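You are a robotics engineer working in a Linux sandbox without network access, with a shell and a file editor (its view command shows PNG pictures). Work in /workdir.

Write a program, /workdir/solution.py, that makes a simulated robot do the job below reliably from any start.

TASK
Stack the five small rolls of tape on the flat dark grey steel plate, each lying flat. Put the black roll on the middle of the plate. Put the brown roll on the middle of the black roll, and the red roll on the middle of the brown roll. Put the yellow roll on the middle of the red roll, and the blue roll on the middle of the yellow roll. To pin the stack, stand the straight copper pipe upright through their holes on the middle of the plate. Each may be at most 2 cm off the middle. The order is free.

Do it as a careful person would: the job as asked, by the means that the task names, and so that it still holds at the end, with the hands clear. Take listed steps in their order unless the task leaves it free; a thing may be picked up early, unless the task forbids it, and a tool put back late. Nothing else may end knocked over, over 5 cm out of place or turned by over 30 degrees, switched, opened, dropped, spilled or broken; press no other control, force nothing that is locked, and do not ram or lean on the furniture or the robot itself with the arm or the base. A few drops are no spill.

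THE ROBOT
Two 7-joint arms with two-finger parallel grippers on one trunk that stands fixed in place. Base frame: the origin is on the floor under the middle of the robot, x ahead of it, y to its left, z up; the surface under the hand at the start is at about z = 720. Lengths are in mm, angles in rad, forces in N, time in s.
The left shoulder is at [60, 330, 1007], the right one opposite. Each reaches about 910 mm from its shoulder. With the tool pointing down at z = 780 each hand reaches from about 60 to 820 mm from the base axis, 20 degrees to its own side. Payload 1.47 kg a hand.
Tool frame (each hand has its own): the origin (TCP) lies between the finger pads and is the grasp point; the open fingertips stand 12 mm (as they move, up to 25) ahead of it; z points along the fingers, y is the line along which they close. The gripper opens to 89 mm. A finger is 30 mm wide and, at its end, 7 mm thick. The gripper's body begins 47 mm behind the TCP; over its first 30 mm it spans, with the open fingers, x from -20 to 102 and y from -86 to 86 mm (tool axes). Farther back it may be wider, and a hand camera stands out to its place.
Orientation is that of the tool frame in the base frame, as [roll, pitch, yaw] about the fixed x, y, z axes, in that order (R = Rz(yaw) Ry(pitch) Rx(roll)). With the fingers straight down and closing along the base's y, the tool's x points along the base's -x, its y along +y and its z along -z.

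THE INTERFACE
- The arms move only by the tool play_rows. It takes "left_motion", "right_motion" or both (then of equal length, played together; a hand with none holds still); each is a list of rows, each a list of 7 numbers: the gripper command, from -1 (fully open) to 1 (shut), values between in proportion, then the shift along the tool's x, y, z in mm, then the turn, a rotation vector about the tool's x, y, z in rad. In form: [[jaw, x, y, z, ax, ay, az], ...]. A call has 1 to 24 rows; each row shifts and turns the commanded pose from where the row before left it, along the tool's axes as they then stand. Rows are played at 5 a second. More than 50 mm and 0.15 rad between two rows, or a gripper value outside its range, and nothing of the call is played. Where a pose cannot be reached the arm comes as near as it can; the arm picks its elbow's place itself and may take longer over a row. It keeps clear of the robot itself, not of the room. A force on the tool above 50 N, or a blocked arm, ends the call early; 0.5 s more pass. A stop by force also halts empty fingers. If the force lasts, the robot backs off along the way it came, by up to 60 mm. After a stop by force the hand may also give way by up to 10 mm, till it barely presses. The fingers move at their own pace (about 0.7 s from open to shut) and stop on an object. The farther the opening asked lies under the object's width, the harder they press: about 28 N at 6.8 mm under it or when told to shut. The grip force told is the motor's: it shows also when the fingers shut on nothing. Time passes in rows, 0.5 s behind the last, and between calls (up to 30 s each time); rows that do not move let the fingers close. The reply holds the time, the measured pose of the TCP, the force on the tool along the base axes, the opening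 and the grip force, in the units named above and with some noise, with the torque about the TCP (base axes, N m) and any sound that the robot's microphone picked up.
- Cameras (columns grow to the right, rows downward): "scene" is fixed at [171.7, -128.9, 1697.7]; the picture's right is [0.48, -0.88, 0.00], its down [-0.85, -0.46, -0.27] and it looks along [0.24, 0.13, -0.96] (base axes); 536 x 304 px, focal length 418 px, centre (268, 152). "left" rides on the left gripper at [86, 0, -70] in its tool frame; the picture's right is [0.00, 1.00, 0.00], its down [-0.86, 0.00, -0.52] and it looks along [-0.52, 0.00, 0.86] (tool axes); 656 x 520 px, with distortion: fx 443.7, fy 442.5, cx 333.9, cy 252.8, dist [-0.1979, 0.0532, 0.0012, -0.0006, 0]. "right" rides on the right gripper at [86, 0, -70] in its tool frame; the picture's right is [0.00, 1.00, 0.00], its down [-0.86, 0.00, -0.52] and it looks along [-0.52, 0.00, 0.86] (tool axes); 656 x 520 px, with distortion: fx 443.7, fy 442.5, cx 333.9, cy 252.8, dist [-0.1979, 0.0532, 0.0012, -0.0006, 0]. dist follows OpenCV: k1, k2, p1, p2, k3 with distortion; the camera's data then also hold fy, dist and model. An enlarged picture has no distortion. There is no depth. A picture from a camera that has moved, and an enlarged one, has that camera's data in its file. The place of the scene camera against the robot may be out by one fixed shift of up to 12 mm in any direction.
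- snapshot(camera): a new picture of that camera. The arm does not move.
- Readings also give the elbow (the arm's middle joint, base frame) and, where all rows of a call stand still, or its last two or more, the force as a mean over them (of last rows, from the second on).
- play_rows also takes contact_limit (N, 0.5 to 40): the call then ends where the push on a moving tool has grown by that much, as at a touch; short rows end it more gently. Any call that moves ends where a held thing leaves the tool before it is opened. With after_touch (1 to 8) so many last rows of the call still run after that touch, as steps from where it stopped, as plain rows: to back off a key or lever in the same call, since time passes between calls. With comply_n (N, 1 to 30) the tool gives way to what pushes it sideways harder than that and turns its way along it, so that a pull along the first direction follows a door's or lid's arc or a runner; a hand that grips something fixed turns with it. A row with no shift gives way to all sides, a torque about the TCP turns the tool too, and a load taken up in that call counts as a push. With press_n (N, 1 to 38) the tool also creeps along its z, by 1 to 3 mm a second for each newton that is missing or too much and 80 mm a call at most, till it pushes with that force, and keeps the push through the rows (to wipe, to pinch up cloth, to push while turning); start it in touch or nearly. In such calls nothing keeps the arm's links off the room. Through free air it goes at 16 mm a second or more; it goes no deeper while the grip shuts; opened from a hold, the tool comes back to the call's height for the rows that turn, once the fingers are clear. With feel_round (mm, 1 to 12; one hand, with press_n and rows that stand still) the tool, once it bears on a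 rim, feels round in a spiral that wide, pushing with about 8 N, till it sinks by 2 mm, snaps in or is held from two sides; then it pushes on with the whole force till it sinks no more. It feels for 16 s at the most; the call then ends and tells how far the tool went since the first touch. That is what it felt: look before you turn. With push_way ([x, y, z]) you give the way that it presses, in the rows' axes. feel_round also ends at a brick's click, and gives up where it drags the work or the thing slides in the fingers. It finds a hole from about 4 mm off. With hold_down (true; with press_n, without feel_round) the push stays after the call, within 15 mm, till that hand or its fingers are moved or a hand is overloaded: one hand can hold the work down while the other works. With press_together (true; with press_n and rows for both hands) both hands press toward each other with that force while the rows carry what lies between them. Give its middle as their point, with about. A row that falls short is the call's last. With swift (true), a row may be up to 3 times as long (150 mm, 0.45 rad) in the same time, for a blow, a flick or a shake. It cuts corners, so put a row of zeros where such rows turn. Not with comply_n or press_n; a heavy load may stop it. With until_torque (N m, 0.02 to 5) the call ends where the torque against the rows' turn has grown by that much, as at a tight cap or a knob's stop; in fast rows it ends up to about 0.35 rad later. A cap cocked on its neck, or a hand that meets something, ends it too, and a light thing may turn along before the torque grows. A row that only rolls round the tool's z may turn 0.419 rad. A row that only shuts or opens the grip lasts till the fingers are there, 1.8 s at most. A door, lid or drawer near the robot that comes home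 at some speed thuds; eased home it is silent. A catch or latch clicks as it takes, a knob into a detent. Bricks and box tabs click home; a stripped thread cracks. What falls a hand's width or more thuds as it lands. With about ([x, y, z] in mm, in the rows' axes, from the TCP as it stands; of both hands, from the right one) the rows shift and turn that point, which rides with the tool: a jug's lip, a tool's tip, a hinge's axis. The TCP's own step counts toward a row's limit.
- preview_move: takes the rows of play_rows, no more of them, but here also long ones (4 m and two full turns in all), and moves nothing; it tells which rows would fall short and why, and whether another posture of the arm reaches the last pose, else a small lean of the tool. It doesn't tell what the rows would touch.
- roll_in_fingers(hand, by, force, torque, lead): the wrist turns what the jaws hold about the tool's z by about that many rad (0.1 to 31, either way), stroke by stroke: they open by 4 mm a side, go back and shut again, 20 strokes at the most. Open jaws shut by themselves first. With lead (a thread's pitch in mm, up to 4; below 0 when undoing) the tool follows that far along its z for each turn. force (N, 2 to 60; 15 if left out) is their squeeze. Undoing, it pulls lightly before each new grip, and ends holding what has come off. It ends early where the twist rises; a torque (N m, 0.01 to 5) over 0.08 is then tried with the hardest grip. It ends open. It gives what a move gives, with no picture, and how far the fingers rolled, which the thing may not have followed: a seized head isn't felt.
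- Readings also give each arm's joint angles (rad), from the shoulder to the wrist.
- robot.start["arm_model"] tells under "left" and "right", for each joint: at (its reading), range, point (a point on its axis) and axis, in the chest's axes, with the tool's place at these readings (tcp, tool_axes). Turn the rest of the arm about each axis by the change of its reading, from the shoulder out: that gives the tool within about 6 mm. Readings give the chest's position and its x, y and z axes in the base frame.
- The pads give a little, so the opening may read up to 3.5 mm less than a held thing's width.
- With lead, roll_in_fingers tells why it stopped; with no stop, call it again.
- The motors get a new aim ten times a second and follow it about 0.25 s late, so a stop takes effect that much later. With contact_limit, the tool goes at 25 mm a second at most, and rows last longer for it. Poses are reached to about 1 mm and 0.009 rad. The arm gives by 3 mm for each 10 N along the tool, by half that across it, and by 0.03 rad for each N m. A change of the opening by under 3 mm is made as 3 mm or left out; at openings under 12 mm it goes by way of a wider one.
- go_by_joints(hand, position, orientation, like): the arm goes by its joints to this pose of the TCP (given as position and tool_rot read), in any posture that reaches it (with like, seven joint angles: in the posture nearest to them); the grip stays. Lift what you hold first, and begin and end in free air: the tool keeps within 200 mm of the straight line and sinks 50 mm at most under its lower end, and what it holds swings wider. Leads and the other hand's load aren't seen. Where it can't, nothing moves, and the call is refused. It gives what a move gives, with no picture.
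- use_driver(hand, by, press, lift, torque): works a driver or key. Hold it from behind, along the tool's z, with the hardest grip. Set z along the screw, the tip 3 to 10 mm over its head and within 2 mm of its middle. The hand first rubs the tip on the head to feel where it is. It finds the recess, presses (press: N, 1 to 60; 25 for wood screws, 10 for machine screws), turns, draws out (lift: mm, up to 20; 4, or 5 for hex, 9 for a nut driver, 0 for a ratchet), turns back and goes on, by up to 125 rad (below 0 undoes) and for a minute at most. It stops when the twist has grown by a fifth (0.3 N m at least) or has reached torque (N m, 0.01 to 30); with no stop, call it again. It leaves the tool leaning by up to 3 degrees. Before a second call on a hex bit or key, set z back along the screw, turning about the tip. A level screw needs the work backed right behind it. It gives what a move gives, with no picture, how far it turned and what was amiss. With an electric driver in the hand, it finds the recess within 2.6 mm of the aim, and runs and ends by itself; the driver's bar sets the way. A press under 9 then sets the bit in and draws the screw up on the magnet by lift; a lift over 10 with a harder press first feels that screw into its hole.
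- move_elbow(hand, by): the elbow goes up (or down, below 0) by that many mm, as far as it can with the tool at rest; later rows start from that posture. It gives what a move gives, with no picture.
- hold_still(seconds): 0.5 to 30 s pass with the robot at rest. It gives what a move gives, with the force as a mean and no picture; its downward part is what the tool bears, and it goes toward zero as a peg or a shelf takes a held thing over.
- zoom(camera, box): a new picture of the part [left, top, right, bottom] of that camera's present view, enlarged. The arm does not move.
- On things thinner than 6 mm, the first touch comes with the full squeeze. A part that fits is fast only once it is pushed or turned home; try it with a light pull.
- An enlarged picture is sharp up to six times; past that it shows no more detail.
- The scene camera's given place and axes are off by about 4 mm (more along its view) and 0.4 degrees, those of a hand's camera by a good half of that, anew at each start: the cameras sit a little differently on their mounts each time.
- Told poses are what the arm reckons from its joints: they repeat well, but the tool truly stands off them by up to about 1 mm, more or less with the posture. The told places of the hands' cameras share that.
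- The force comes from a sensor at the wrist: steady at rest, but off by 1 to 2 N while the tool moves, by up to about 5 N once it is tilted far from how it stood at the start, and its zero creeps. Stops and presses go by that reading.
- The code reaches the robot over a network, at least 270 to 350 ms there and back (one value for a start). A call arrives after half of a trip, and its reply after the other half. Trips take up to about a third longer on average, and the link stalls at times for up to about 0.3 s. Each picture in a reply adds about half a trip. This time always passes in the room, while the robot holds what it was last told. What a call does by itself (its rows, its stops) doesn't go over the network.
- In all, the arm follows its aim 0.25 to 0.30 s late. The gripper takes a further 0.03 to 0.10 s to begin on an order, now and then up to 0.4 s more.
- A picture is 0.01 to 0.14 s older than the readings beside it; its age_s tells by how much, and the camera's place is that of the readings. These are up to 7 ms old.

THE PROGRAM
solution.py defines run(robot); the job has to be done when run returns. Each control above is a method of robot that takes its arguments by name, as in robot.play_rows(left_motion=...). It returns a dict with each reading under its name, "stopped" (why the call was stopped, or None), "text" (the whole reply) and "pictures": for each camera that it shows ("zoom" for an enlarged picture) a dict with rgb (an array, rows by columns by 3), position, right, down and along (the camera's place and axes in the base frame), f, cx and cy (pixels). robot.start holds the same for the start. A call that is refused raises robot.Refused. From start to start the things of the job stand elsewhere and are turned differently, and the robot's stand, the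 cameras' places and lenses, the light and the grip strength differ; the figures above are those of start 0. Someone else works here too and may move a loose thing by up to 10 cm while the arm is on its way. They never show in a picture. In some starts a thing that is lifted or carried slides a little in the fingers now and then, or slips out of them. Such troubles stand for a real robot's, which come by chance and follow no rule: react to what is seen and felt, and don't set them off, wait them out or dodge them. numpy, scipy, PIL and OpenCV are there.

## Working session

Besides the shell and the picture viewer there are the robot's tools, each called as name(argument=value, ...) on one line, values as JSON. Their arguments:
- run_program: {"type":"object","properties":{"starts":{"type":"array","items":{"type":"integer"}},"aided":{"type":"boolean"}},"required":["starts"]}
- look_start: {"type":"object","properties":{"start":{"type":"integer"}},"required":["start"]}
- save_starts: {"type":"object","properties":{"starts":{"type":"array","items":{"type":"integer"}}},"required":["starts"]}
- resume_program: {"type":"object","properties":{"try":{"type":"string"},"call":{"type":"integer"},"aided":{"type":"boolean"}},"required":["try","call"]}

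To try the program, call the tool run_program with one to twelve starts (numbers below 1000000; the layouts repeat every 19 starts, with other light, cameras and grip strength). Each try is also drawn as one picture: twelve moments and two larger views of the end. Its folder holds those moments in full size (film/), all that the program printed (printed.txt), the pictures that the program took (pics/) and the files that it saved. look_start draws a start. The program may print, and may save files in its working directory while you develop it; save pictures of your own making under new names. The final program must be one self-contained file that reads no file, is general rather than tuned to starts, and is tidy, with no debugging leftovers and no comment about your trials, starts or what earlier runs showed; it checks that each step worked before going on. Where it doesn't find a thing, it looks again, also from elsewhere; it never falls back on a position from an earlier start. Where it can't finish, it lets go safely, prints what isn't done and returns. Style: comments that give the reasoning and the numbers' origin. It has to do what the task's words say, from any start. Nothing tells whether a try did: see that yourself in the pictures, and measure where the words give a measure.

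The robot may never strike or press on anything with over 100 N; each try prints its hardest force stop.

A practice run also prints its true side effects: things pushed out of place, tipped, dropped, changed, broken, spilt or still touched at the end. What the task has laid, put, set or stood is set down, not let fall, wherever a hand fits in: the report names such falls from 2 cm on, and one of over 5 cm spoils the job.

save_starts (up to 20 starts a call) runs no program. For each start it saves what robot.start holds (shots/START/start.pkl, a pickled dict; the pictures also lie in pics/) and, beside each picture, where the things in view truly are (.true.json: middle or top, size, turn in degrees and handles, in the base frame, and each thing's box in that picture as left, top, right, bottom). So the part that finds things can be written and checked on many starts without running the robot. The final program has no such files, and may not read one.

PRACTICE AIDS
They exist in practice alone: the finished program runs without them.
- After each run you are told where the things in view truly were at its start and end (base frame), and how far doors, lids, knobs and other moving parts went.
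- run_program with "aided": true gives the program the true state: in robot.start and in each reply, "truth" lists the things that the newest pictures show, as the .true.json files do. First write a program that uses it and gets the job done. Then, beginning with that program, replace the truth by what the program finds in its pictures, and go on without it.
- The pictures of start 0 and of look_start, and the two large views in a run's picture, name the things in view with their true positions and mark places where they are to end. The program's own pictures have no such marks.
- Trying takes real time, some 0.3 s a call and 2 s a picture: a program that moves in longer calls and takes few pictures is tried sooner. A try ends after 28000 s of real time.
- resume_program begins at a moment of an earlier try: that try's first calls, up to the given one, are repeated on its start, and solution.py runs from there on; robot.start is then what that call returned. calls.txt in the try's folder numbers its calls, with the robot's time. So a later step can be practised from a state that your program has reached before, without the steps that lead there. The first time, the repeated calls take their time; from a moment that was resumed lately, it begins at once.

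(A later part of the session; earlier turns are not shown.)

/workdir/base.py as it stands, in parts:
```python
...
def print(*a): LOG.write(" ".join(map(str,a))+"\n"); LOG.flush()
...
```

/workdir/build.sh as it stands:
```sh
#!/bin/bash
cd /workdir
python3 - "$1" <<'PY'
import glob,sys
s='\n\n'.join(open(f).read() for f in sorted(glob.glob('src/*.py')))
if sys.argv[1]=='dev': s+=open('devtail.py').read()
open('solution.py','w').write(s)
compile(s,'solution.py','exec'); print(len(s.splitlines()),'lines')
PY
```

run_program(starts=[513,514,515,516,517,518,519,520,521,522], aided=false)

```text
start 513: the program ran to its end; ended at 364 s after 176 calls; force stops 0; side effects: none; picture: runs/016_start513/film.png
truly, at the start (base frame, mm): insulating tape middle [345.0, -350.0, 729.0], turned -143.0 degrees; steel wall plate middle [598.0, -90.0, 726.0], turned -74.0 degrees; insulating tape middle [553.0, 167.0, 729.0], turned -8.0 degrees; insulating tape middle [463.0, -227.0, 729.0], turned 51.0 degrees; insulating tape middle [365.0, 152.0, 729.0], turned 51.0 degrees; insulating tape middle [359.0, -244.0, 729.0], turned 145.0 degrees; copper joint middle [343.0, 70.0, 731.0], turned -90.0 degrees; large waste socket middle [520.0, 270.0, 768.0], turned -152.0 degrees; gas cartridge middle [780.0, 180.0, 822.0], turned -120.0 degrees; brass elbow middle [345.0, -70.0, 735.0], turned -134.0 degrees; medium brass nipple middle [430.0, 270.0, 740.0], turned 10.0 degrees; duct tape middle [430.0, -20.0, 743.0], turned -125.0 degrees; additive bottle middle [489.0, -381.0, 805.0], turned -132.0 degrees; large brass nipple middle [370.0, 245.0, 745.0], turned -30.0 degrees; medium brass nipple middle [410.0, 320.0, 740.0], turned -10.0 degrees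; small carton middle [600.0, 427.0, 808.0], turned -140.0 degrees
truly, at the end (base frame, mm): insulating tape middle [599.0, -89.0, 741.0], turned -123.0 degrees; steel wall plate middle [598.0, -90.0, 726.0], turned -74.0 degrees; insulating tape middle [599.0, -88.0, 759.0], turned -38.0 degrees; insulating tape middle [600.0, -88.0, 777.0], turned 70.0 degrees; insulating tape middle [600.0, -88.0, 796.0], turned 11.0 degrees; insulating tape middle [600.0, -89.0, 814.0], turned 165.0 degrees; copper joint middle [600.0, -90.0, 792.0], turned 8.0 degrees; additive bottle middle [489.0, -381.0, 805.0], turned -132.0 degrees; paper tape middle [600.0, 430.0, 831.0], turned -152.0 degrees; additive bottle middle [399.0, -471.0, 805.0], turned -132.0 degrees; large waste socket middle [520.0, 270.0, 768.0], turned -152.0 degrees; small carton middle [600.0, 427.0, 808.0], turned -140.0 degrees; flux tin middle [660.0, -280.0, 835.0], turned -130.0 degrees; medium brass nipple middle [410.0, 320.0, 740.0], turned -10.0 degrees; medium brass nipple middle [430.0, 270.0, 740.0], turned 10.0 degrees; large brass nipple middle [350.0, 290.0, 745.0], turned -50.0 degrees
Done: five rolls stacked and pinned.

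start 514: the program ran to its end; ended at 358 s after 163 calls; force stops 0; side effects: none; picture: runs/016_start514/film.png
truly, at the start (base frame, mm): insulating tape middle [404.0, -304.0, 729.0], turned 12.0 degrees; steel wall plate middle [658.0, -6.0, 726.0], turned -83.0 degrees; insulating tape middle [606.0, 146.0, 729.0], turned 170.0 degrees; insulating tape middle [588.0, -194.0, 729.0], turned -161.0 degrees; insulating tape middle [530.0, 92.0, 729.0], turned -92.0 degrees; insulating tape middle [446.0, -175.0, 729.0], turned 106.0 degrees; copper joint middle [393.0, 70.0, 731.0], turned -90.0 degrees; flux tin middle [710.0, -280.0, 835.0], turned -130.0 degrees; additive bottle middle [539.0, -381.0, 805.0], turned -132.0 degrees; large waste socket middle [570.0, 270.0, 768.0], turned -152.0 degrees; small carton middle [710.0, -283.0, 760.0], turned -110.0 degrees; gas cartridge middle [830.0, 180.0, 822.0], turned -120.0 degrees; medium brass nipple middle [480.0, 270.0, 740.0], turned 10.0 degrees; spray can middle [710.0, -505.0, 840.0], turned -135.0 degrees; large brass nipple middle [420.0, 245.0, 745.0], turned -30.0 degrees; additive bottle middle [449.0, -471.0, 805.0], turned -132.0 degrees
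truly, at the end (base frame, mm): insulating tape middle [658.0, -6.0, 741.0], turned 42.0 degrees; steel wall plate middle [658.0, -6.0, 726.0], turned -83.0 degrees; insulating tape middle [658.0, -6.0, 759.0], turned 159.0 degrees; insulating tape middle [659.0, -5.0, 777.0], turned -141.0 degrees; insulating tape middle [660.0, -5.0, 796.0], turned -102.0 degrees; insulating tape middle [660.0, -5.0, 814.0], turned 116.0 degrees; copper joint middle [659.0, -3.0, 792.0], turned 177.0 degrees; additive bottle middle [539.0, -381.0, 805.0], turned -132.0 degrees; additive bottle middle [449.0, -471.0, 805.0], turned -132.0 degrees; large brass nipple middle [390.0, 335.0, 745.0], turned -70.0 degrees; large brass nipple middle [400.0, 290.0, 745.0], turned -50.0 degrees; medium brass nipple middle [460.0, 320.0, 740.0], turned -10.0 degrees; large waste socket middle [570.0, 270.0, 768.0], turned -152.0 degrees; medium brass nipple middle [400.0, 375.0, 740.0], turned -90.0 degrees; paper tape middle [650.0, 430.0, 831.0], turned -152.0 degrees; large brass nipple middle [420.0, 245.0, 745.0], turned -30.0 degrees
Done: five rolls stacked and pinned.

start 515: the program ran to its end; ended at 468 s after 235 calls; force stops 0; side effects: none; picture: runs/016_start515/film.png
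truly, at the start (base frame, mm): insulating tape middle [403.0, -299.0, 729.0], turned -93.0 degrees; steel wall plate middle [664.0, -40.0, 726.0], turned 175.0 degrees; insulating tape middle [659.0, 147.0, 729.0], turned -153.0 degrees; insulating tape middle [596.0, -174.0, 729.0], turned 162.0 degrees; insulating tape middle [435.0, 160.0, 729.0], turned -21.0 degrees; insulating tape middle [506.0, -144.0, 729.0], turned 122.0 degrees; copper joint middle [393.0, 70.0, 731.0], turned -90.0 degrees; duct tape middle [480.0, -20.0, 743.0], turned -125.0 degrees; large brass nipple middle [420.0, 245.0, 745.0], turned -30.0 degrees; medium brass nipple middle [480.0, 270.0, 740.0], turned 10.0 degrees; large waste socket middle [570.0, 270.0, 768.0], turned -152.0 degrees; brass elbow middle [395.0, -70.0, 735.0], turned -134.0 degrees; large brass nipple middle [400.0, 290.0, 745.0], turned -50.0 degrees; additive bottle middle [539.0, -381.0, 805.0], turned -132.0 degrees; medium brass nipple middle [460.0, 320.0, 740.0], turned -10.0 degrees; large brass nipple middle [390.0, 335.0, 745.0], turned -70.0 degrees
truly, at the end (base frame, mm): insulating tape middle [665.0, -39.0, 741.0], turned -63.0 degrees; steel wall plate middle [664.0, -40.0, 726.0], turned 175.0 degrees; insulating tape middle [666.0, -39.0, 759.0], turned -163.0 degrees; insulating tape middle [666.0, -39.0, 777.0], turned 172.0 degrees; insulating tape middle [667.0, -38.0, 796.0], turned -51.0 degrees; insulating tape middle [666.0, -38.0, 814.0], turned 143.0 degrees; copper joint middle [667.0, -41.0, 792.0], turned 162.0 degrees; additive bottle middle [539.0, -381.0, 805.0], turned -132.0 degrees; additive bottle middle [449.0, -471.0, 805.0], turned -132.0 degrees; large brass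 nipple middle [390.0, 335.0, 745.0], turned -70.0 degrees; large brass nipple middle [400.0, 290.0, 745.0], turned -50.0 degrees; medium brass nipple middle [460.0, 320.0, 740.0], turned -10.0 degrees; large waste socket middle [570.0, 270.0, 768.0], turned -152.0 degrees; paper tape middle [650.0, 430.0, 831.0], turned -152.0 degrees; medium brass nipple middle [400.0, 375.0, 740.0], turned -90.0 degrees; large brass nipple middle [420.0, 245.0, 745.0], turned -30.0 degrees
Setback: the blue roll isn't held as it should be
Done: five rolls stacked and pinned.

start 516: the program ran to its end; ended at 377 s after 183 calls; force stops 0; side effects: none; picture: runs/016_start516/film.png
truly, at the start (base frame, mm): insulating tape middle [395.0, -350.0, 729.0], turned -143.0 degrees; steel wall plate middle [671.0, -87.0, 726.0], turned 93.0 degrees; insulating tape middle [708.0, 141.0, 729.0], turned 42.0 degrees; insulating tape middle [385.0, -225.0, 729.0], turned -120.0 degrees; insulating tape middle [620.0, 91.0, 729.0], turned -96.0 degrees; insulating tape middle [469.0, -178.0, 729.0], turned -89.0 degrees; copper joint middle [393.0, 70.0, 731.0], turned -90.0 degrees; additive bottle middle [539.0, -381.0, 805.0], turned -132.0 degrees; additive bottle middle [449.0, -471.0, 805.0], turned -132.0 degrees; large waste socket middle [570.0, 270.0, 768.0], turned -152.0 degrees; large brass nipple middle [420.0, 245.0, 745.0], turned -30.0 degrees; medium brass nipple middle [480.0, 270.0, 740.0], turned 10.0 degrees; flux tin middle [710.0, -280.0, 835.0], turned -130.0 degrees; large brass nipple middle [400.0, 290.0, 745.0], turned -50.0 degrees; medium brass nipple middle [460.0, 320.0, 740.0], turned -10.0 degrees; small carton middle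 [710.0, -283.0, 760.0], turned -110.0 degrees
truly, at the end (base frame, mm): insulating tape middle [672.0, -86.0, 741.0], turned -133.0 degrees; steel wall plate middle [671.0, -87.0, 726.0], turned 93.0 degrees; insulating tape middle [672.0, -86.0, 759.0], turned 32.0 degrees; insulating tape middle [673.0, -86.0, 777.0], turned -120.0 degrees; insulating tape middle [673.0, -86.0, 796.0], turned -107.0 degrees; insulating tape middle [673.0, -86.0, 814.0], turned -89.0 degrees; copper joint middle [673.0, -88.0, 792.0], turned 157.0 degrees; additive bottle middle [539.0, -381.0, 805.0], turned -132.0 degrees; additive bottle middle [449.0, -471.0, 805.0], turned -132.0 degrees; large brass nipple middle [390.0, 335.0, 745.0], turned -70.0 degrees; large brass nipple middle [400.0, 290.0, 745.0], turned -50.0 degrees; medium brass nipple middle [460.0, 320.0, 740.0], turned -10.0 degrees; large waste socket middle [570.0, 270.0, 768.0], turned -152.0 degrees; medium brass nipple middle [400.0, 375.0, 740.0], turned -90.0 degrees; large brass nipple middle [420.0, 245.0, 745.0], turned -30.0 degrees; paper tape middle [650.0, 430.0, 831.0], turned -152.0 degrees
Done: five rolls stacked and pinned.

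start 517: the program ran to its end; ended at 353 s after 178 calls; force stops 0; side effects: none; picture: runs/016_start517/film.png
truly, at the start (base frame, mm): insulating tape middle [400.0, -322.0, 729.0], turned -40.0 degrees; steel wall plate middle [651.0, -86.0, 726.0], turned -2.0 degrees; insulating tape middle [679.0, 188.0, 729.0], turned -25.0 degrees; insulating tape middle [514.0, -268.0, 729.0], turned -42.0 degrees; insulating tape middle [525.0, 98.0, 729.0], turned -27.0 degrees; insulating tape middle [382.0, -196.0, 729.0], turned -130.0 degrees; copper joint middle [393.0, 70.0, 731.0], turned -90.0 degrees; large waste socket middle [570.0, 270.0, 768.0], turned -152.0 degrees; duct tape middle [480.0, -20.0, 743.0], turned -125.0 degrees; large brass nipple middle [420.0, 245.0, 745.0], turned -30.0 degrees; medium brass nipple middle [480.0, 270.0, 740.0], turned 10.0 degrees; additive bottle middle [449.0, -471.0, 805.0], turned -132.0 degrees; large brass nipple middle [400.0, 290.0, 745.0], turned -50.0 degrees; medium brass nipple middle [460.0, 320.0, 740.0], turned -10.0 degrees; brass elbow middle [395.0, -70.0, 735.0], turned -134.0 degrees; gas cartridge middle [830.0, 180.0, 822.0], turned -120.0 degrees
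truly, at the end (base frame, mm): insulating tape middle [651.0, -86.0, 741.0], turned -20.0 degrees; steel wall plate middle [651.0, -86.0, 726.0], turned -2.0 degrees; insulating tape middle [652.0, -87.0, 759.0], turned -74.0 degrees; insulating tape middle [652.0, -86.0, 777.0], turned -3.0 degrees; insulating tape middle [653.0, -86.0, 796.0], turned -47.0 degrees; insulating tape middle [652.0, -86.0, 814.0], turned -132.0 degrees; copper joint middle [653.0, -85.0, 792.0], turned 168.0 degrees; additive bottle middle [539.0, -381.0, 805.0], turned -132.0 degrees; additive bottle middle [449.0, -471.0, 805.0], turned -132.0 degrees; large brass nipple middle [390.0, 335.0, 745.0], turned -70.0 degrees; large brass nipple middle [400.0, 290.0, 745.0], turned -50.0 degrees; medium brass nipple middle [460.0, 320.0, 740.0], turned -10.0 degrees; large waste socket middle [570.0, 270.0, 768.0], turned -152.0 degrees; medium brass nipple middle [400.0, 375.0, 740.0], turned -90.0 degrees; large brass nipple middle [420.0, 245.0, 745.0], turned -30.0 degrees; paper tape middle [650.0, 430.0, 831.0], turned -152.0 degrees
Done: five rolls stacked and pinned.

start 518: the program ran to its end; ended at 365 s after 178 calls; force stops 0; side effects: none; picture: runs/016_start518/film.png
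truly, at the start (base frame, mm): insulating tape middle [428.0, -317.0, 729.0], turned 80.0 degrees; steel wall plate middle [645.0, 5.0, 726.0], turned 150.0 degrees; insulating tape middle [657.0, 192.0, 729.0], turned 26.0 degrees; insulating tape middle [518.0, -218.0, 729.0], turned -101.0 degrees; insulating tape middle [541.0, 151.0, 729.0], turned 74.0 degrees; insulating tape middle [433.0, -173.0, 729.0], turned 71.0 degrees; copper joint middle [393.0, 70.0, 731.0], turned -90.0 degrees; large waste socket middle [570.0, 270.0, 768.0], turned -152.0 degrees; additive bottle middle [539.0, -381.0, 805.0], turned -132.0 degrees; large brass nipple middle [420.0, 245.0, 745.0], turned -30.0 degrees; medium brass nipple middle [480.0, 270.0, 740.0], turned 10.0 degrees; flux tin middle [710.0, -280.0, 835.0], turned -130.0 degrees; large brass nipple middle [400.0, 290.0, 745.0], turned -50.0 degrees; duct tape middle [480.0, -20.0, 743.0], turned -125.0 degrees; medium brass nipple middle [460.0, 320.0, 740.0], turned -10.0 degrees; brass elbow middle [395.0, -70.0, 735.0], turned -134.0 degrees
truly, at the end (base frame, mm): insulating tape middle [645.0, 5.0, 741.0], turned 100.0 degrees; steel wall plate middle [645.0, 5.0, 726.0], turned 150.0 degrees; insulating tape middle [646.0, 5.0, 759.0], turned -74.0 degrees; insulating tape middle [647.0, 5.0, 777.0], turned -83.0 degrees; insulating tape middle [646.0, 6.0, 796.0], turned 54.0 degrees; insulating tape middle [646.0, 5.0, 814.0], turned 80.0 degrees; copper joint middle [644.0, 4.0, 792.0], turned -180.0 degrees; additive bottle middle [539.0, -381.0, 805.0], turned -132.0 degrees; additive bottle middle [449.0, -471.0, 805.0], turned -132.0 degrees; large brass nipple middle [390.0, 335.0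, 745.0], turned -70.0 degrees; large brass nipple middle [400.0, 290.0, 745.0], turned -50.0 degrees; medium brass nipple middle [460.0, 320.0, 740.0], turned -10.0 degrees; large waste socket middle [570.0, 270.0, 768.0], turned -152.0 degrees; medium brass nipple middle [400.0, 375.0, 740.0], turned -90.0 degrees; large brass nipple middle [420.0, 245.0, 745.0], turned -30.0 degrees; medium brass nipple middle [480.0, 270.0, 740.0], turned 10.0 degrees
Done: five rolls stacked and pinned.

start 519: the program ran to its end; ended at 695 s after 320 calls; force stops 0; side effects: table odd tipped; picture: runs/016_start519/film.png
truly, at the start (base frame, mm): insulating tape middle [498.0, -168.0, 729.0], turned 174.0 degrees; steel wall plate middle [630.0, -45.0, 726.0], turned -90.0 degrees; insulating tape middle [672.0, 172.0, 729.0], turned -118.0 degrees; insulating tape middle [592.0, -249.0, 729.0], turned -136.0 degrees; insulating tape middle [563.0, 107.0, 729.0], turned -83.0 degrees; insulating tape middle [412.0, -163.0, 729.0], turned -120.0 degrees; copper joint middle [393.0, 70.0, 731.0], turned -90.0 degrees; large brass nipple middle [420.0, 245.0, 745.0], turned -30.0 degrees; duct tape middle [480.0, -20.0, 743.0], turned -125.0 degrees; brass elbow middle [395.0, -70.0, 735.0], turned -134.0 degrees; additive bottle middle [539.0, -381.0, 805.0], turned -132.0 degrees; large waste socket middle [570.0, 270.0, 768.0], turned -152.0 degrees; medium brass nipple middle [480.0, 270.0, 740.0], turned 10.0 degrees; large brass nipple middle [400.0, 290.0, 745.0], turned -50.0 degrees; medium brass nipple middle [460.0, 320.0, 740.0], turned -10.0 degrees; flux tin middle [710.0, -280.0, 835.0], turned -130.0 degrees
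truly, at the end (base frame, mm): insulating tape middle [630.0, -45.0, 741.0], turned 109.0 degrees; steel wall plate middle [630.0, -45.0, 726.0], turned -90.0 degrees; insulating tape middle [631.0, -44.0, 759.0], turned -139.0 degrees; insulating tape middle [631.0, -44.0, 777.0], turned -63.0 degrees; insulating tape middle [632.0, -45.0, 796.0], turned -94.0 degrees; insulating tape middle [631.0, -43.0, 814.0], turned -120.0 degrees; copper joint middle [633.0, -43.0, 792.0], turned -159.0 degrees; additive bottle middle [539.0, -381.0, 805.0], turned -132.0 degrees; additive bottle middle [449.0, -471.0, 805.0], turned -132.0 degrees; large brass nipple middle [390.0, 335.0, 745.0], turned -70.0 degrees; large brass nipple middle [400.0, 290.0, 745.0], turned -50.0 degrees; medium brass nipple middle [460.0, 320.0, 740.0], turned -10.0 degrees; large waste socket middle [570.0, 270.0, 768.0], turned -152.0 degrees; medium brass nipple middle [400.0, 375.0, 740.0], turned -90.0 degrees; large brass nipple middle [420.0, 245.0, 745.0], turned -30.0 degrees; paper tape middle [650.0, 430.0, 831.0], turned -152.0 degrees
Setback: the black roll isn't held as it should be
Setback: the black roll isn't held as it should be
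While laying it back: the black roll isn't held as it should be
Setback: the red roll isn't held as it should be
While laying it back: the red roll isn't held as it should be
Done: five rolls stacked and pinned.

start 520: the program ran to its end; ended at 350 s after 173 calls; force stops 0; side effects: none; picture: runs/016_start520/film.png
truly, at the start (base frame, mm): insulating tape middle [340.0, -280.0, 729.0], turned 39.0 degrees; steel wall plate middle [610.0, -30.0, 726.0], turned 72.0 degrees; insulating tape middle [649.0, 107.0, 729.0], turned 15.0 degrees; insulating tape middle [551.0, -246.0, 729.0], turned -170.0 degrees; insulating tape middle [486.0, 180.0, 729.0], turned 150.0 degrees; insulating tape middle [363.0, -166.0, 729.0], turned 34.0 degrees; copper joint middle [343.0, 70.0, 731.0], turned -90.0 degrees; large waste socket middle [520.0, 270.0, 768.0], turned -152.0 degrees; additive bottle middle [489.0, -381.0, 805.0], turned -132.0 degrees; medium brass nipple middle [430.0, 270.0, 740.0], turned 10.0 degrees; large brass nipple middle [370.0, 245.0, 745.0], turned -30.0 degrees; additive bottle middle [399.0, -471.0, 805.0], turned -132.0 degrees; medium brass nipple middle [410.0, 320.0, 740.0], turned -10.0 degrees; flux tin middle [660.0, -280.0, 835.0], turned -130.0 degrees; large brass nipple middle [350.0, 290.0, 745.0], turned -50.0 degrees; paper tape middle [600.0, 430.0, 831.0], turned -152.0 degrees
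truly, at the end (base frame, mm): insulating tape middle [611.0, -30.0, 741.0], turned 51.0 degrees; steel wall plate middle [610.0, -30.0, 726.0], turned 72.0 degrees; insulating tape middle [612.0, -31.0, 759.0], turned 24.0 degrees; insulating tape middle [613.0, -30.0, 777.0], turned -150.0 degrees; insulating tape middle [613.0, -31.0, 796.0], turned 111.0 degrees; insulating tape middle [612.0, -30.0, 814.0], turned 34.0 degrees; copper joint middle [615.0, -31.0, 792.0], turned -177.0 degrees; additive bottle middle [489.0, -381.0, 805.0], turned -132.0 degrees; paper tape middle [600.0, 430.0, 831.0], turned -152.0 degrees; additive bottle middle [399.0, -471.0, 805.0], turned -132.0 degrees; large waste socket middle [520.0, 270.0, 768.0], turned -152.0 degrees; small carton middle [600.0, 427.0, 808.0], turned -140.0 degrees; flux tin middle [660.0, -280.0, 835.0], turned -130.0 degrees; medium brass nipple middle [410.0, 320.0, 740.0], turned -10.0 degrees; medium brass nipple middle [430.0, 270.0, 740.0], turned 10.0 degrees; large brass nipple middle [350.0, 290.0, 745.0], turned -50.0 degrees
Done: five rolls stacked and pinned.

start 521: the program ran to its end; ended at 563 s after 263 calls; force stops 0; side effects: table odd tipped; picture: runs/016_start521/film.png
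truly, at the start (base frame, mm): insulating tape middle [356.0, -324.0, 729.0], turned -102.0 degrees; steel wall plate middle [570.0, 57.0, 726.0], turned -89.0 degrees; insulating tape middle [643.0, 185.0, 729.0], turned 151.0 degrees; insulating tape middle [539.0, -229.0, 729.0], turned -179.0 degrees; insulating tape middle [557.0, 176.0, 729.0], turned -9.0 degrees; insulating tape middle [414.0, -189.0, 729.0], turned 122.0 degrees; copper joint middle [343.0, 70.0, 731.0], turned -90.0 degrees; flux tin middle [660.0, -280.0, 835.0], turned -130.0 degrees; additive bottle middle [489.0, -381.0, 805.0], turned -132.0 degrees; small carton middle [660.0, -283.0, 760.0], turned -110.0 degrees; spray can middle [660.0, -505.0, 840.0], turned -135.0 degrees; solder tin middle [800.0, -280.0, 785.0], turned -152.0 degrees; large waste socket middle [520.0, 270.0, 768.0], turned -152.0 degrees; large brass nipple middle [370.0, 245.0, 745.0], turned -30.0 degrees; medium brass nipple middle [430.0, 270.0, 740.0], turned 10.0 degrees; additive bottle middle [399.0, -471.0, 805.0], turned -132.0 degrees
truly, at the end (base frame, mm): insulating tape middle [572.0, 56.0, 741.0], turned 34.0 degrees; steel wall plate middle [570.0, 57.0, 726.0], turned -89.0 degrees; insulating tape middle [573.0, 55.0, 759.0], turned 101.0 degrees; insulating tape middle [573.0, 56.0, 777.0], turned -149.0 degrees; insulating tape middle [574.0, 57.0, 796.0], turned -19.0 degrees; insulating tape middle [573.0, 56.0, 814.0], turned 141.0 degrees; copper joint middle [571.0, 57.0, 792.0], turned -173.0 degrees; additive bottle middle [489.0, -381.0, 805.0], turned -132.0 degrees; paper tape middle [600.0, 430.0, 831.0], turned -152.0 degrees; additive bottle middle [399.0, -471.0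, 805.0], turned -132.0 degrees; large waste socket middle [520.0, 270.0, 768.0], turned -152.0 degrees; small carton middle [600.0, 427.0, 808.0], turned -140.0 degrees; flux tin middle [660.0, -280.0, 835.0], turned -130.0 degrees; medium brass nipple middle [410.0, 320.0, 740.0], turned -10.0 degrees; medium brass nipple middle [430.0, 270.0, 740.0], turned 10.0 degrees; large brass nipple middle [350.0, 290.0, 745.0], turned -50.0 degrees
Setback: the black roll isn't held as it should be
Setback: the black roll isn't held as it should be
Done: five rolls stacked and pinned.

start 522: the program ran to its end; ended at 369 s after 181 calls; force stops 0; side effects: none; picture: runs/016_start522/film.png
truly, at the start (base frame, mm): insulating tape middle [392.0, -328.0, 729.0], turned 126.0 degrees; steel wall plate middle [659.0, -62.0, 726.0], turned -95.0 degrees; insulating tape middle [687.0, 93.0, 729.0], turned -159.0 degrees; insulating tape middle [677.0, -396.0, 729.0], turned -85.0 degrees; insulating tape middle [659.0, 216.0, 729.0], turned -44.0 degrees; insulating tape middle [432.0, -235.0, 729.0], turned -21.0 degrees; copper joint middle [393.0, 70.0, 731.0], turned -90.0 degrees; additive bottle middle [539.0, -381.0, 805.0], turned -132.0 degrees; additive bottle middle [449.0, -471.0, 805.0], turned -132.0 degrees; large brass nipple middle [420.0, 245.0, 745.0], turned -30.0 degrees; flux tin middle [710.0, -280.0, 835.0], turned -130.0 degrees; large waste socket middle [570.0, 270.0, 768.0], turned -152.0 degrees; medium brass nipple middle [480.0, 270.0, 740.0], turned 10.0 degrees; large brass nipple middle [400.0, 290.0, 745.0], turned -50.0 degrees; duct tape middle [480.0, -20.0, 743.0], turned -125.0 degrees; brass elbow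 middle [395.0, -70.0, 735.0], turned -134.0 degrees
truly, at the end (base frame, mm): insulating tape middle [660.0, -62.0, 741.0], turned 146.0 degrees; steel wall plate middle [659.0, -62.0, 726.0], turned -95.0 degrees; insulating tape middle [661.0, -62.0, 759.0], turned -168.0 degrees; insulating tape middle [662.0, -62.0, 777.0], turned 55.0 degrees; insulating tape middle [662.0, -62.0, 796.0], turned -180.0 degrees; insulating tape middle [662.0, -63.0, 814.0], turned -9.0 degrees; copper joint middle [662.0, -61.0, 792.0], turned 150.0 degrees; additive bottle middle [539.0, -381.0, 805.0], turned -132.0 degrees; additive bottle middle [449.0, -471.0, 805.0], turned -132.0 degrees; large brass nipple middle [400.0, 290.0, 745.0], turned -50.0 degrees; medium brass nipple middle [460.0, 320.0, 740.0], turned -10.0 degrees; large waste socket middle [570.0, 270.0, 768.0], turned -152.0 degrees; large brass nipple middle [420.0, 245.0, 745.0], turned -30.0 degrees; medium brass nipple middle [480.0, 270.0, 740.0], turned 10.0 degrees; small carton middle [650.0, 427.0, 808.0], turned -140.0 degrees; flux tin middle [710.0, -280.0, 835.0], turned -130.0 degrees
Done: five rolls stacked and pinned.
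```

View /workdir/runs/016_start519/film.png

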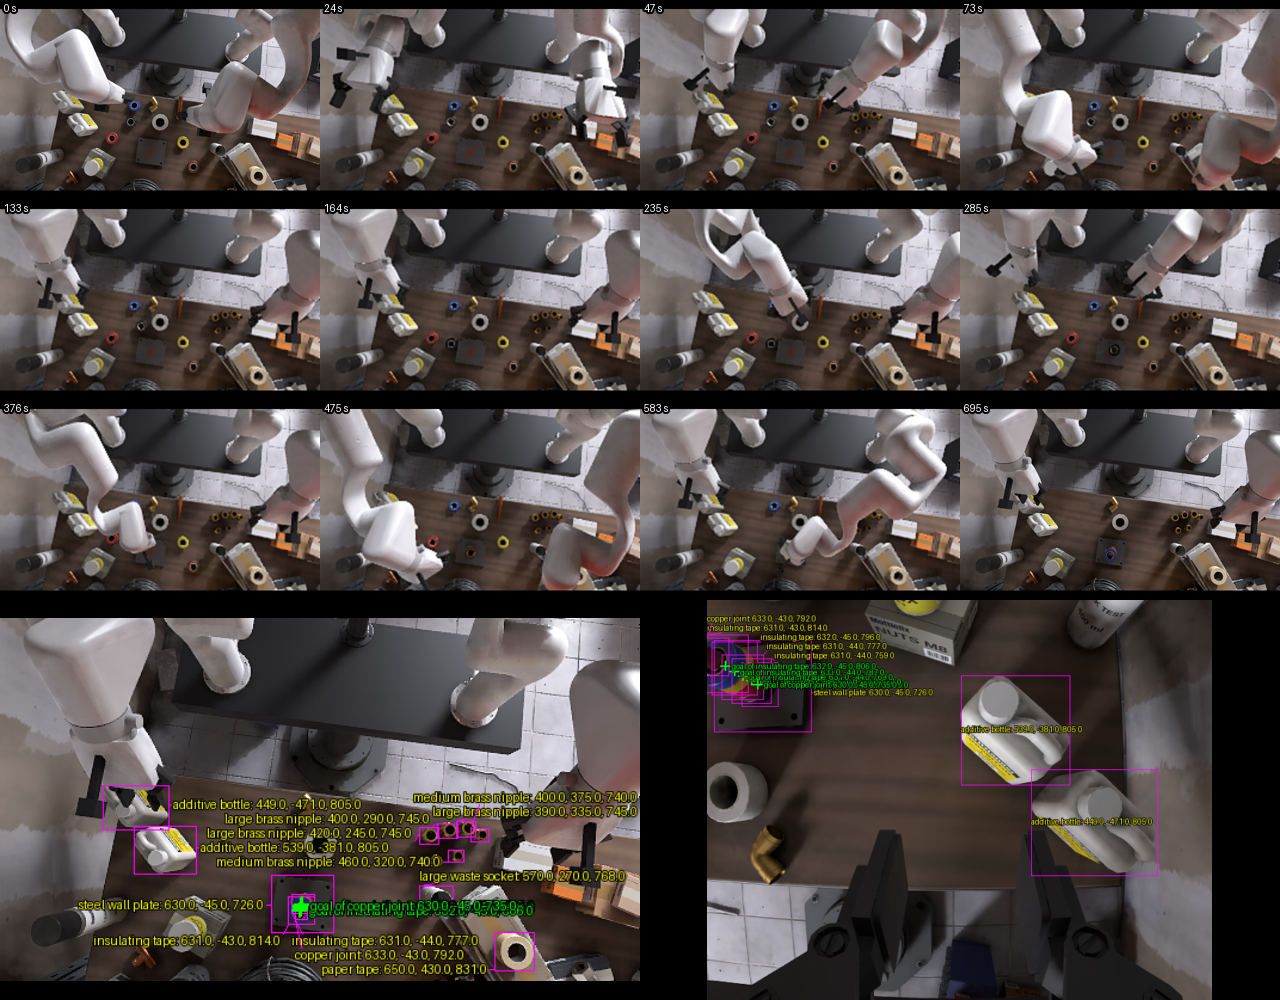

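View /workdir/runs/016_start521/film.png

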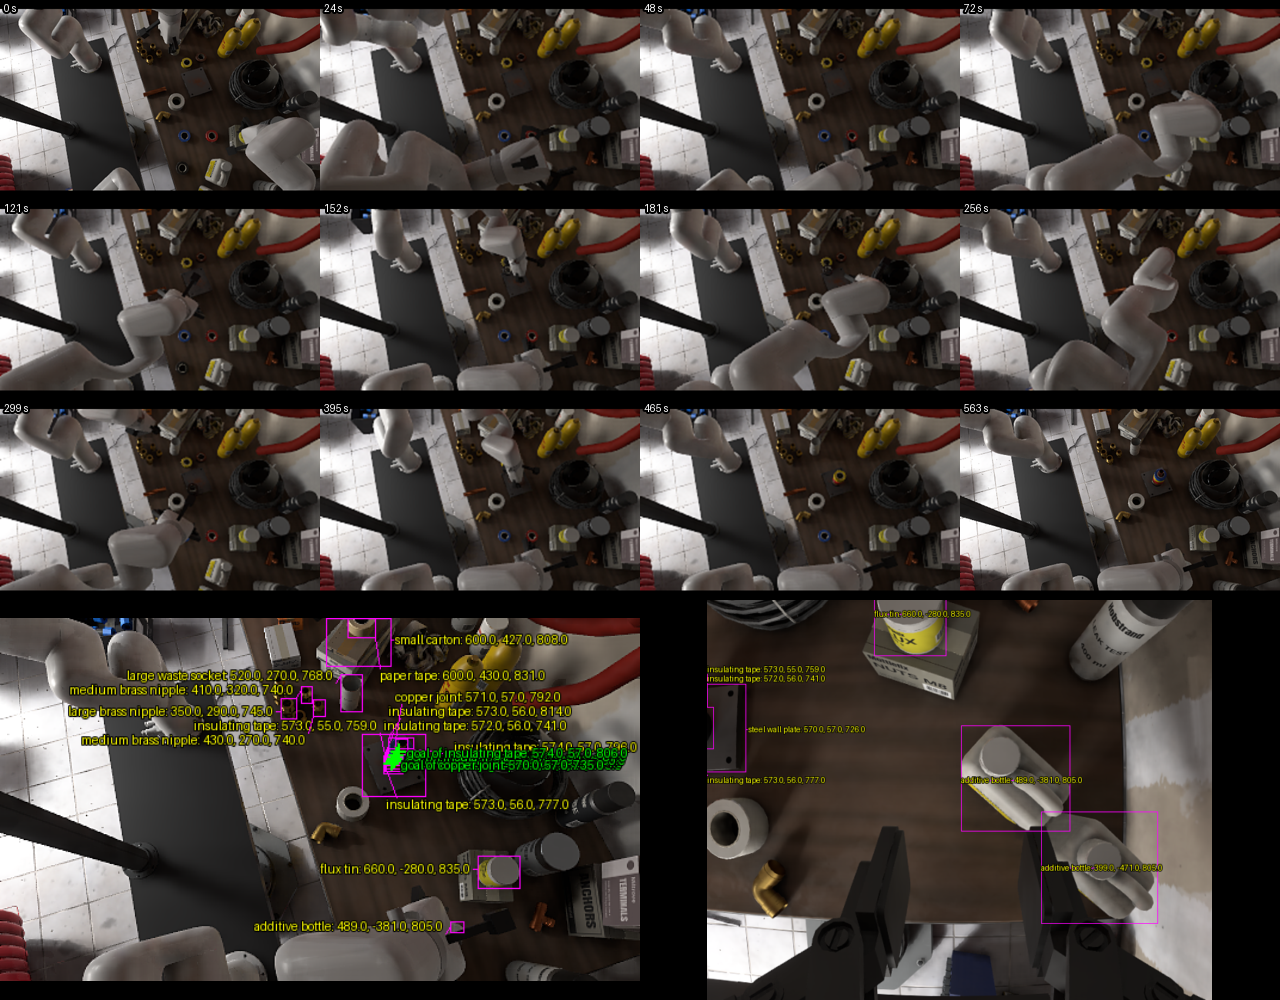

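```bash
cd /workdir; ls runs/016_start519 runs/016_start519/film; sed -n 30,130p runs/016_start521/calls.txt | cut -c1-200; python3 -c "
import json
d=json.load(open('shots/1/pics/000_scene.true.json'))
for t in d['things'][:8]: print(t)
"
```

```text
runs/016_start519:
calls.txt
film
film.png
pics
printed.txt
solution.py

runs/016_start519/film:
00_0s.png
01_24s.png
02_47s.png
03_73s.png
04_133s.png
05_164s.png
06_235s.png
07_285s.png
08_376s.png
09_475s.png
10_583s.png
11_695s.png
30 56.1 s snapshot
31 56.7 s snapshot
32 58.5 s play_rows
33 58.9 s snapshot
34 59.4 s snapshot
35 61.8 s play_rows
36 62.2 s snapshot
37 62.8 s snapshot
38 64.7 s play_rows
39 65.0 s snapshot
40 65.5 s snapshot
41 67.3 s play_rows
42 67.7 s snapshot
43 68.2 s snapshot
44 72.1 s play_rows
45 72.5 s snapshot
46 73.0 s snapshot
47 74.9 s play_rows
48 75.2 s snapshot
49 75.7 s snapshot
50 77.6 s play_rows
51 77.9 s snapshot
52 78.4 s snapshot
53 81.1 s play_rows
54 81.4 s snapshot
55 81.9 s snapshot
56 83.8 s play_rows
57 84.2 s snapshot
58 84.7 s snapshot
59 86.6 s play_rows
60 86.9 s snapshot
61 87.5 s snapshot
62 120.7 s play_rows
63 122.5 s go_by_joints
64 125.8 s play_rows
65 127.4 s go_by_joints
66 134.2 s play_rows
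67 135.3 s play_rows
68 135.6 s snapshot
69 137.3 s play_rows
70 140.3 s play_rows
71 142.3 s play_rows
72 147.4 s play_rows
73 147.8 s snapshot
74 149.8 s play_rows
75 151.5 s play_rows
76 153.4 s play_rows
77 157.3 s play_rows
78 158.7 s go_by_joints
79 161.6 s play_rows
80 161.9 s snapshot
81 162.5 s snapshot
82 164.3 s play_rows
83 164.8 s snapshot
84 165.4 s snapshot
85 167.2 s play_rows
86 167.6 s snapshot
87 168.1 s snapshot
88 170.3 s play_rows
89 170.7 s snapshot
90 171.2 s snapshot
91 173.1 s play_rows
92 173.4 s snapshot
93 173.9 s snapshot
94 175.8 s play_rows
95 176.2 s snapshot
96 176.7 s snapshot
97 180.6 s play_rows
98 180.9 s snapshot
99 181.4 s snapshot
100 183.3 s play_rows
101 183.7 s snapshot
102 184.4 s snapshot
103 186.3 s play_rows
104 186.7 s snapshot
105 187.3 s snapshot
106 189.7 s play_rows
107 190.2 s snapshot
108 190.7 s snapshot
109 192.7 s play_rows
110 193.1 s snapshot
111 193.7 s snapshot
112 195.6 s play_rows
113 196.0 s snapshot
114 196.6 s snapshot
115 229.8 s play_rows
116 231.5 s go_by_joints
117 235.3 s play_rows
118 236.9 s go_by_joints
119 242.9 s play_rows
120 243.2 s snapshot
121 244.7 s play_rows
122 247.6 s play_rows
123 249.7 s play_rows
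124 252.4 s play_rows
125 254.1 s play_rows
126 255.9 s play_rows
127 260.3 s play_rows
128 263.8 s play_rows
129 264.2 s snapshot
130 264.7 s snapshot
{'name': 'insulating tape', 'centre': [404.0, -304.0, 729.0], 'size': [58.0, 58.0, 18.0], 'yaw': 12.0, 'tilt': 0, 'foot_top_z': [720.0, 738.0], 'box': [322, 112, 341, 132]}
{'name': 'steel wall plate', 'centre': [658.0, -6.0, 726.0], 'size': [140.0, 120.0, 12.0], 'yaw': -83.0, 'tilt': 0, 'foot_top_z': [720.0, 732.0], 'box': [179, 74, 238, 126]}
{'name': 'insulating tape', 'centre': [606.0, 146.0, 729.0], 'size': [58.0, 58.0, 18.0], 'yaw': 170.0, 'tilt': 0, 'foot_top_z': [720.0, 738.0], 'box': [160, 124, 181, 144]}
{'name': 'insulating tape', 'centre': [588.0, -194.0, 729.0], 'size': [58.0, 58.0, 18.0], 'yaw': -161.0, 'tilt': 0, 'foot_top_z': [720.0, 738.0], 'box': [262, 82, 280, 100]}
{'name': 'insulating tape', 'centre': [530.0, 92.0, 729.0], 'size': [58.0, 58.0, 18.0], 'yaw': -92.0, 'tilt': 0, 'foot_top_z': [720.0, 738.0], 'box': [187, 137, 207, 157]}
{'name': 'insulating tape', 'centre': [446.0, -175.0, 729.0], 'size': [58.0, 58.0, 18.0], 'yaw': 106.0, 'tilt': 0, 'foot_top_z': [720.0, 738.0], 'box': [279, 120, 298, 139]}
{'name': 'copper joint', 'centre': [393.0, 70.0, 731.0], 'size': [22.0, 22.0, 120.0], 'yaw': -90.0, 'tilt': 90, 'foot_top_z': [720.0, 742.0], 'box': [211, 163, 237, 202]}
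{'name': 'large waste socket', 'centre': [570.0, 270.0, 768.0], 'size': [52.0, 52.0, 95.0], 'yaw': -152.0, 'tilt': 0, 'foot_top_z': [720.0, 815.0], 'box': [114, 145, 146, 172]}
```

```bash
cd /workdir && cat devtail.py; cat t_flip.py t_slips.py; sed -n 60,82p runs/016_start519/calls.txt; sed -n 112,140p runs/016_start519/calls.txt; ./build.sh dev
```

```text
# ---- development wrapper
import pickle as _pk, time as _time, traceback as _tb
_LOG = open("dbg.txt", "w"); _DATA = []
def _f(x):
    if isinstance(x, np.ndarray):
        if x.shape == (3, 3): return "az%.0f/lean%.0f" % (np.degrees(azimuth_of(x)), np.degrees(np.arcsin(np.clip(x[2, 0], -1, 1))))
        return str(np.round(x, 2 if np.abs(x).max() < 3 else 1).tolist()) if x.size < 9 else "arr"
    if isinstance(x, (float, np.floating)): return "%.2f" % x
    if isinstance(x, (tuple, list)): return "(" + ", ".join(map(_f, x)) + ")"
    if isinstance(x, dict): return "{" + ", ".join(k + ":" + _f(v) for k, v in x.items() if k not in ("view", "skin", "home", "rays")) + "}"
    if isinstance(x, (View, Obstacles)): return "."
    return str(x)
def _log(*a): _LOG.write(" ".join(map(_f, a)) + "\n"); _LOG.flush()
class _Proxy:
    def __init__(s, r): s._r = r; s.start = r.start; s.Refused = r.Refused; s.n = 0; s.npic = 0; s.truth = r.start.get("truth"); s.t = 0
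    def __getattr__(s, name):
        def call(**k):
            r = getattr(s._r, name)(**k); s.n += 1
            if r.get("truth"): s.truth = r["truth"]
            s.t = r.get("t", s.t)
            if name == "snapshot":
                s.npic += 1
                if r["pictures"][k["camera"]]["position"][2] < 1125: _log("   pic", s.npic, "call", s.n, k["camera"])
            if r.get("stopped"): _log("   STOP call", s.n, str(r["stopped"])[:75])
            for l in r.get("text", "").split("\n"):
                if "out of reach" in l or "leant" in l or "heard" in l: _log("   NOTE call", s.n, l[:200])
            _DATA.append((name, k, r)); return r
        return call
_STATE = dict(surveys=0)
def _wrap(cls, name, after=None):
    fn = getattr(cls, name)
    def w(self, *a, **k):
        if name == "survey": _STATE["surveys"] += 1
        if name == "straighten" and np.abs(self.joints(a[0]) - self.HOME).max() <= 0.15: return
        try: r = fn(self, *a, **k)
        except Setback as e: _log(" !", name, a, "->", e); raise
        _log("%5.0f" % _STATE["robot"].t, name, a, "->", r, *(after(self, *a) if after else ())); return r
    setattr(cls, name, w)
def _truth(kind):
    return [(t["centre"], t.get("tilt")) for t in _STATE["robot"].truth or [] if kind in t["name"]]
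def _near(kind, p):
    T = _truth(kind)
    if not T: return ""
    c, tilt = min(T, key=lambda t: np.linalg.norm(np.array(t[0]) - p)); return "TRUE", np.array(c), tilt
def _heldring(s, v):
    at, ax = s.arms.pose(s.held["hand"]); m, n = s.held["ring"]
    return "mid", m, "tilt", np.degrees(angle_between(ax @ n, UP)), "world", at + ax @ m - 9 * UP, _near("insul", at + ax @ m), "w", s.arms.width(s.held["hand"])
_wrap(Job, "survey", lambda s, n: (s.bench.rolls, s.bench.plate, s.bench.pipe, s.bench.stacked, s.bench.leaning, "front", GRID[..., 0][s.bench.ceiling < 1180].min(initial=9999), {h: s.bench.calibration.error[h] * [1, 1, 1, 57, 57, 57, 100, 1] for h in HANDS}))
_wrap(Job, "travel", lambda s, h, *a: ("j", np.array(s.arms.reading[h + "_joint angles"]), "elbow", round(s.arms.reading[h + "_elbow"][2])))
_wrap(Job, "sight_roll", lambda s, v, c: _near("insul", s.bench.rolls[c]))
_wrap(Job, "measure_held_roll", _heldring)
_wrap(Job, "measure_held_pipe", lambda s, v, *a: (s.held["pipe"], _near("joint", s.arms.pose(s.held["hand"])[0])))
for _n in ("plan_roll", "plan_pin", "plan_pipe_aside", "set_aside", "lay_down", "take_pipe", "lower", "take", "set_roll_down", "let_go"): _wrap(Job, _n)
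_wrap(Arms, "straighten", lambda s, h, *a: ("j", np.array(s.reading[h + "_joint angles"]), np.array(s.reading[h + "_elbow"])))
_run = run
def run(robot):
    p = _STATE["robot"] = _Proxy(robot)
    try: _run(p)
    except Exception: _log(_tb.format_exc()); print(_tb.format_exc()[-600:])
    finally: _log("end", p.t, "calls", p.n, "pics", p.npic); _pk.dump((robot.start, _DATA), open("log.pkl", "wb"))
exec(open('dev.py').read())
start,calls=runlog('011_start1')
ims=[]
for n in map(int,sys.argv[1:]):
    p,h=picture(calls,n); ims.append(p['rgb'][60:400,130:530])
grid(ims,'flip',2,1.5)
import glob,pickle,os,sys,numpy as np
for d in sorted(glob.glob('runs/*/log.pkl')):
    if d[5:8]<sys.argv[1]: continue
    try: start,data=pickle.load(open(d,'rb'))
    except Exception: continue
    last={}; carries=0; out=[]
    for n,(name,k,r) in enumerate(data,1):
        if 'left_position' not in r: continue
        for h in ('left','right'):
            rows=k.get(h+'_motion'); w=r[h+'_gripper_width']
            if rows and len(rows)==1 and rows[0][0]==1 and w>15 and h not in last: last[h]=(r['t'],w); carries+=1
            elif h in last and w<10: out.append('%s call %d z%d %s'%('roll' if last[h][1]>40 else 'pipe',n,r[h+'_position'][2]-747,'seen' if r['stopped'] and 'left the tool' in r['stopped'] else 'between')); del last[h]
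            elif h in last and rows and rows[0][0]<1: del last[h]
    if out: print(d[5:-8],carries,out)
60 82.8 s snapshot
61 83.3 s snapshot
62 116.6 s play_rows
63 118.6 s go_by_joints
64 121.9 s play_rows
65 123.8 s go_by_joints
66 128.5 s play_rows
67 128.8 s snapshot
68 132.9 s play_rows
69 139.3 s play_rows
70 139.7 s snapshot
71 141.2 s play_rows
72 144.1 s play_rows
73 146.2 s play_rows
74 151.8 s play_rows
75 153.7 s play_rows
76 155.6 s play_rows
77 159.7 s play_rows
78 164.3 s go_by_joints
79 167.0 s play_rows
80 167.4 s snapshot
81 167.9 s snapshot
82 169.8 s play_rows
112 201.3 s play_rows
113 201.6 s snapshot
114 202.2 s snapshot
115 235.4 s play_rows
116 237.4 s go_by_joints
117 241.2 s play_rows
118 245.2 s go_by_joints
119 250.9 s play_rows
120 251.3 s snapshot
121 254.4 s play_rows
122 255.7 s play_rows
123 257.8 s play_rows
124 263.5 s play_rows
125 263.9 s snapshot
126 267.4 s play_rows
127 273.0 s play_rows
128 274.7 s play_rows
129 276.6 s play_rows
130 281.4 s play_rows
131 284.9 s play_rows
132 285.2 s snapshot
133 285.7 s snapshot
134 287.6 s play_rows
135 288.0 s snapshot
136 288.5 s snapshot
137 290.4 s play_rows
138 290.8 s snapshot
139 291.3 s snapshot
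140 294.0 s play_rows
2061 lines
```

run_program(starts=[519,521], aided=true)

```text
start 519: the program ran to its end; ended at 457 s after 219 calls; force stops 0; side effects: none; picture: runs/017_start519/film.png
truly, at the start (base frame, mm): insulating tape middle [498.0, -168.0, 729.0], turned 174.0 degrees; steel wall plate middle [630.0, -45.0, 726.0], turned -90.0 degrees; insulating tape middle [672.0, 172.0, 729.0], turned -118.0 degrees; insulating tape middle [592.0, -249.0, 729.0], turned -136.0 degrees; insulating tape middle [563.0, 107.0, 729.0], turned -83.0 degrees; insulating tape middle [412.0, -163.0, 729.0], turned -120.0 degrees; copper joint middle [393.0, 70.0, 731.0], turned -90.0 degrees; large brass nipple middle [420.0, 245.0, 745.0], turned -30.0 degrees; duct tape middle [480.0, -20.0, 743.0], turned -125.0 degrees; brass elbow middle [395.0, -70.0, 735.0], turned -134.0 degrees; additive bottle middle [539.0, -381.0, 805.0], turned -132.0 degrees; large waste socket middle [570.0, 270.0, 768.0], turned -152.0 degrees; medium brass nipple middle [480.0, 270.0, 740.0], turned 10.0 degrees; large brass nipple middle [400.0, 290.0, 745.0], turned -50.0 degrees; medium brass nipple middle [460.0, 320.0, 740.0], turned -10.0 degrees; flux tin middle [710.0, -280.0, 835.0], turned -130.0 degrees
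truly, at the end (base frame, mm): insulating tape middle [631.0, -45.0, 741.0], turned -165.0 degrees; steel wall plate middle [630.0, -45.0, 726.0], turned -90.0 degrees; insulating tape middle [632.0, -45.0, 759.0], turned -151.0 degrees; insulating tape middle [632.0, -45.0, 777.0], turned -56.0 degrees; insulating tape middle [632.0, -45.0, 796.0], turned -89.0 degrees; insulating tape middle [633.0, -46.0, 814.0], turned -120.0 degrees; copper joint middle [634.0, -44.0, 792.0], turned -87.0 degrees; additive bottle middle [539.0, -381.0, 805.0], turned -132.0 degrees; additive bottle middle [449.0, -471.0, 805.0], turned -132.0 degrees; large brass nipple middle [390.0, 335.0, 745.0], turned -70.0 degrees; large brass nipple middle [400.0, 290.0, 745.0], turned -50.0 degrees; medium brass nipple middle [460.0, 320.0, 740.0], turned -10.0 degrees; large waste socket middle [570.0, 270.0, 768.0], turned -152.0 degrees; medium brass nipple middle [400.0, 375.0, 740.0], turned -90.0 degrees; large brass nipple middle [420.0, 245.0, 745.0], turned -30.0 degrees; paper tape middle [650.0, 430.0, 831.0], turned -152.0 degrees
Setback: the black roll isn't held as it should be
Done: five rolls stacked and pinned.

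start 521: the program ran to its end; ended at 358 s after 164 calls; force stops 0; side effects: none; picture: runs/017_start521/film.png
truly, at the start (base frame, mm): insulating tape middle [356.0, -324.0, 729.0], turned -102.0 degrees; steel wall plate middle [570.0, 57.0, 726.0], turned -89.0 degrees; insulating tape middle [643.0, 185.0, 729.0], turned 151.0 degrees; insulating tape middle [539.0, -229.0, 729.0], turned -179.0 degrees; insulating tape middle [557.0, 176.0, 729.0], turned -9.0 degrees; insulating tape middle [414.0, -189.0, 729.0], turned 122.0 degrees; copper joint middle [343.0, 70.0, 731.0], turned -90.0 degrees; flux tin middle [660.0, -280.0, 835.0], turned -130.0 degrees; additive bottle middle [489.0, -381.0, 805.0], turned -132.0 degrees; small carton middle [660.0, -283.0, 760.0], turned -110.0 degrees; spray can middle [660.0, -505.0, 840.0], turned -135.0 degrees; solder tin middle [800.0, -280.0, 785.0], turned -152.0 degrees; large waste socket middle [520.0, 270.0, 768.0], turned -152.0 degrees; large brass nipple middle [370.0, 245.0, 745.0], turned -30.0 degrees; medium brass nipple middle [430.0, 270.0, 740.0], turned 10.0 degrees; additive bottle middle [399.0, -471.0, 805.0], turned -132.0 degrees
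truly, at the end (base frame, mm): insulating tape middle [571.0, 57.0, 741.0], turned -61.0 degrees; steel wall plate middle [570.0, 57.0, 726.0], turned -89.0 degrees; insulating tape middle [571.0, 56.0, 759.0], turned 101.0 degrees; insulating tape middle [571.0, 56.0, 777.0], turned -149.0 degrees; insulating tape middle [573.0, 57.0, 796.0], turned -24.0 degrees; insulating tape middle [572.0, 57.0, 814.0], turned 141.0 degrees; copper joint middle [571.0, 58.0, 792.0], turned -174.0 degrees; additive bottle middle [489.0, -381.0, 805.0], turned -132.0 degrees; paper tape middle [600.0, 430.0, 831.0], turned -152.0 degrees; additive bottle middle [399.0, -471.0, 805.0], turned -132.0 degrees; large waste socket middle [520.0, 270.0, 768.0], turned -152.0 degrees; small carton middle [600.0, 427.0, 808.0], turned -140.0 degrees; flux tin middle [660.0, -280.0, 835.0], turned -130.0 degrees; medium brass nipple middle [410.0, 320.0, 740.0], turned -10.0 degrees; medium brass nipple middle [430.0, 270.0, 740.0], turned 10.0 degrees; large brass nipple middle [350.0, 290.0, 745.0], turned -50.0 degrees
Done: five rolls stacked and pinned.
```

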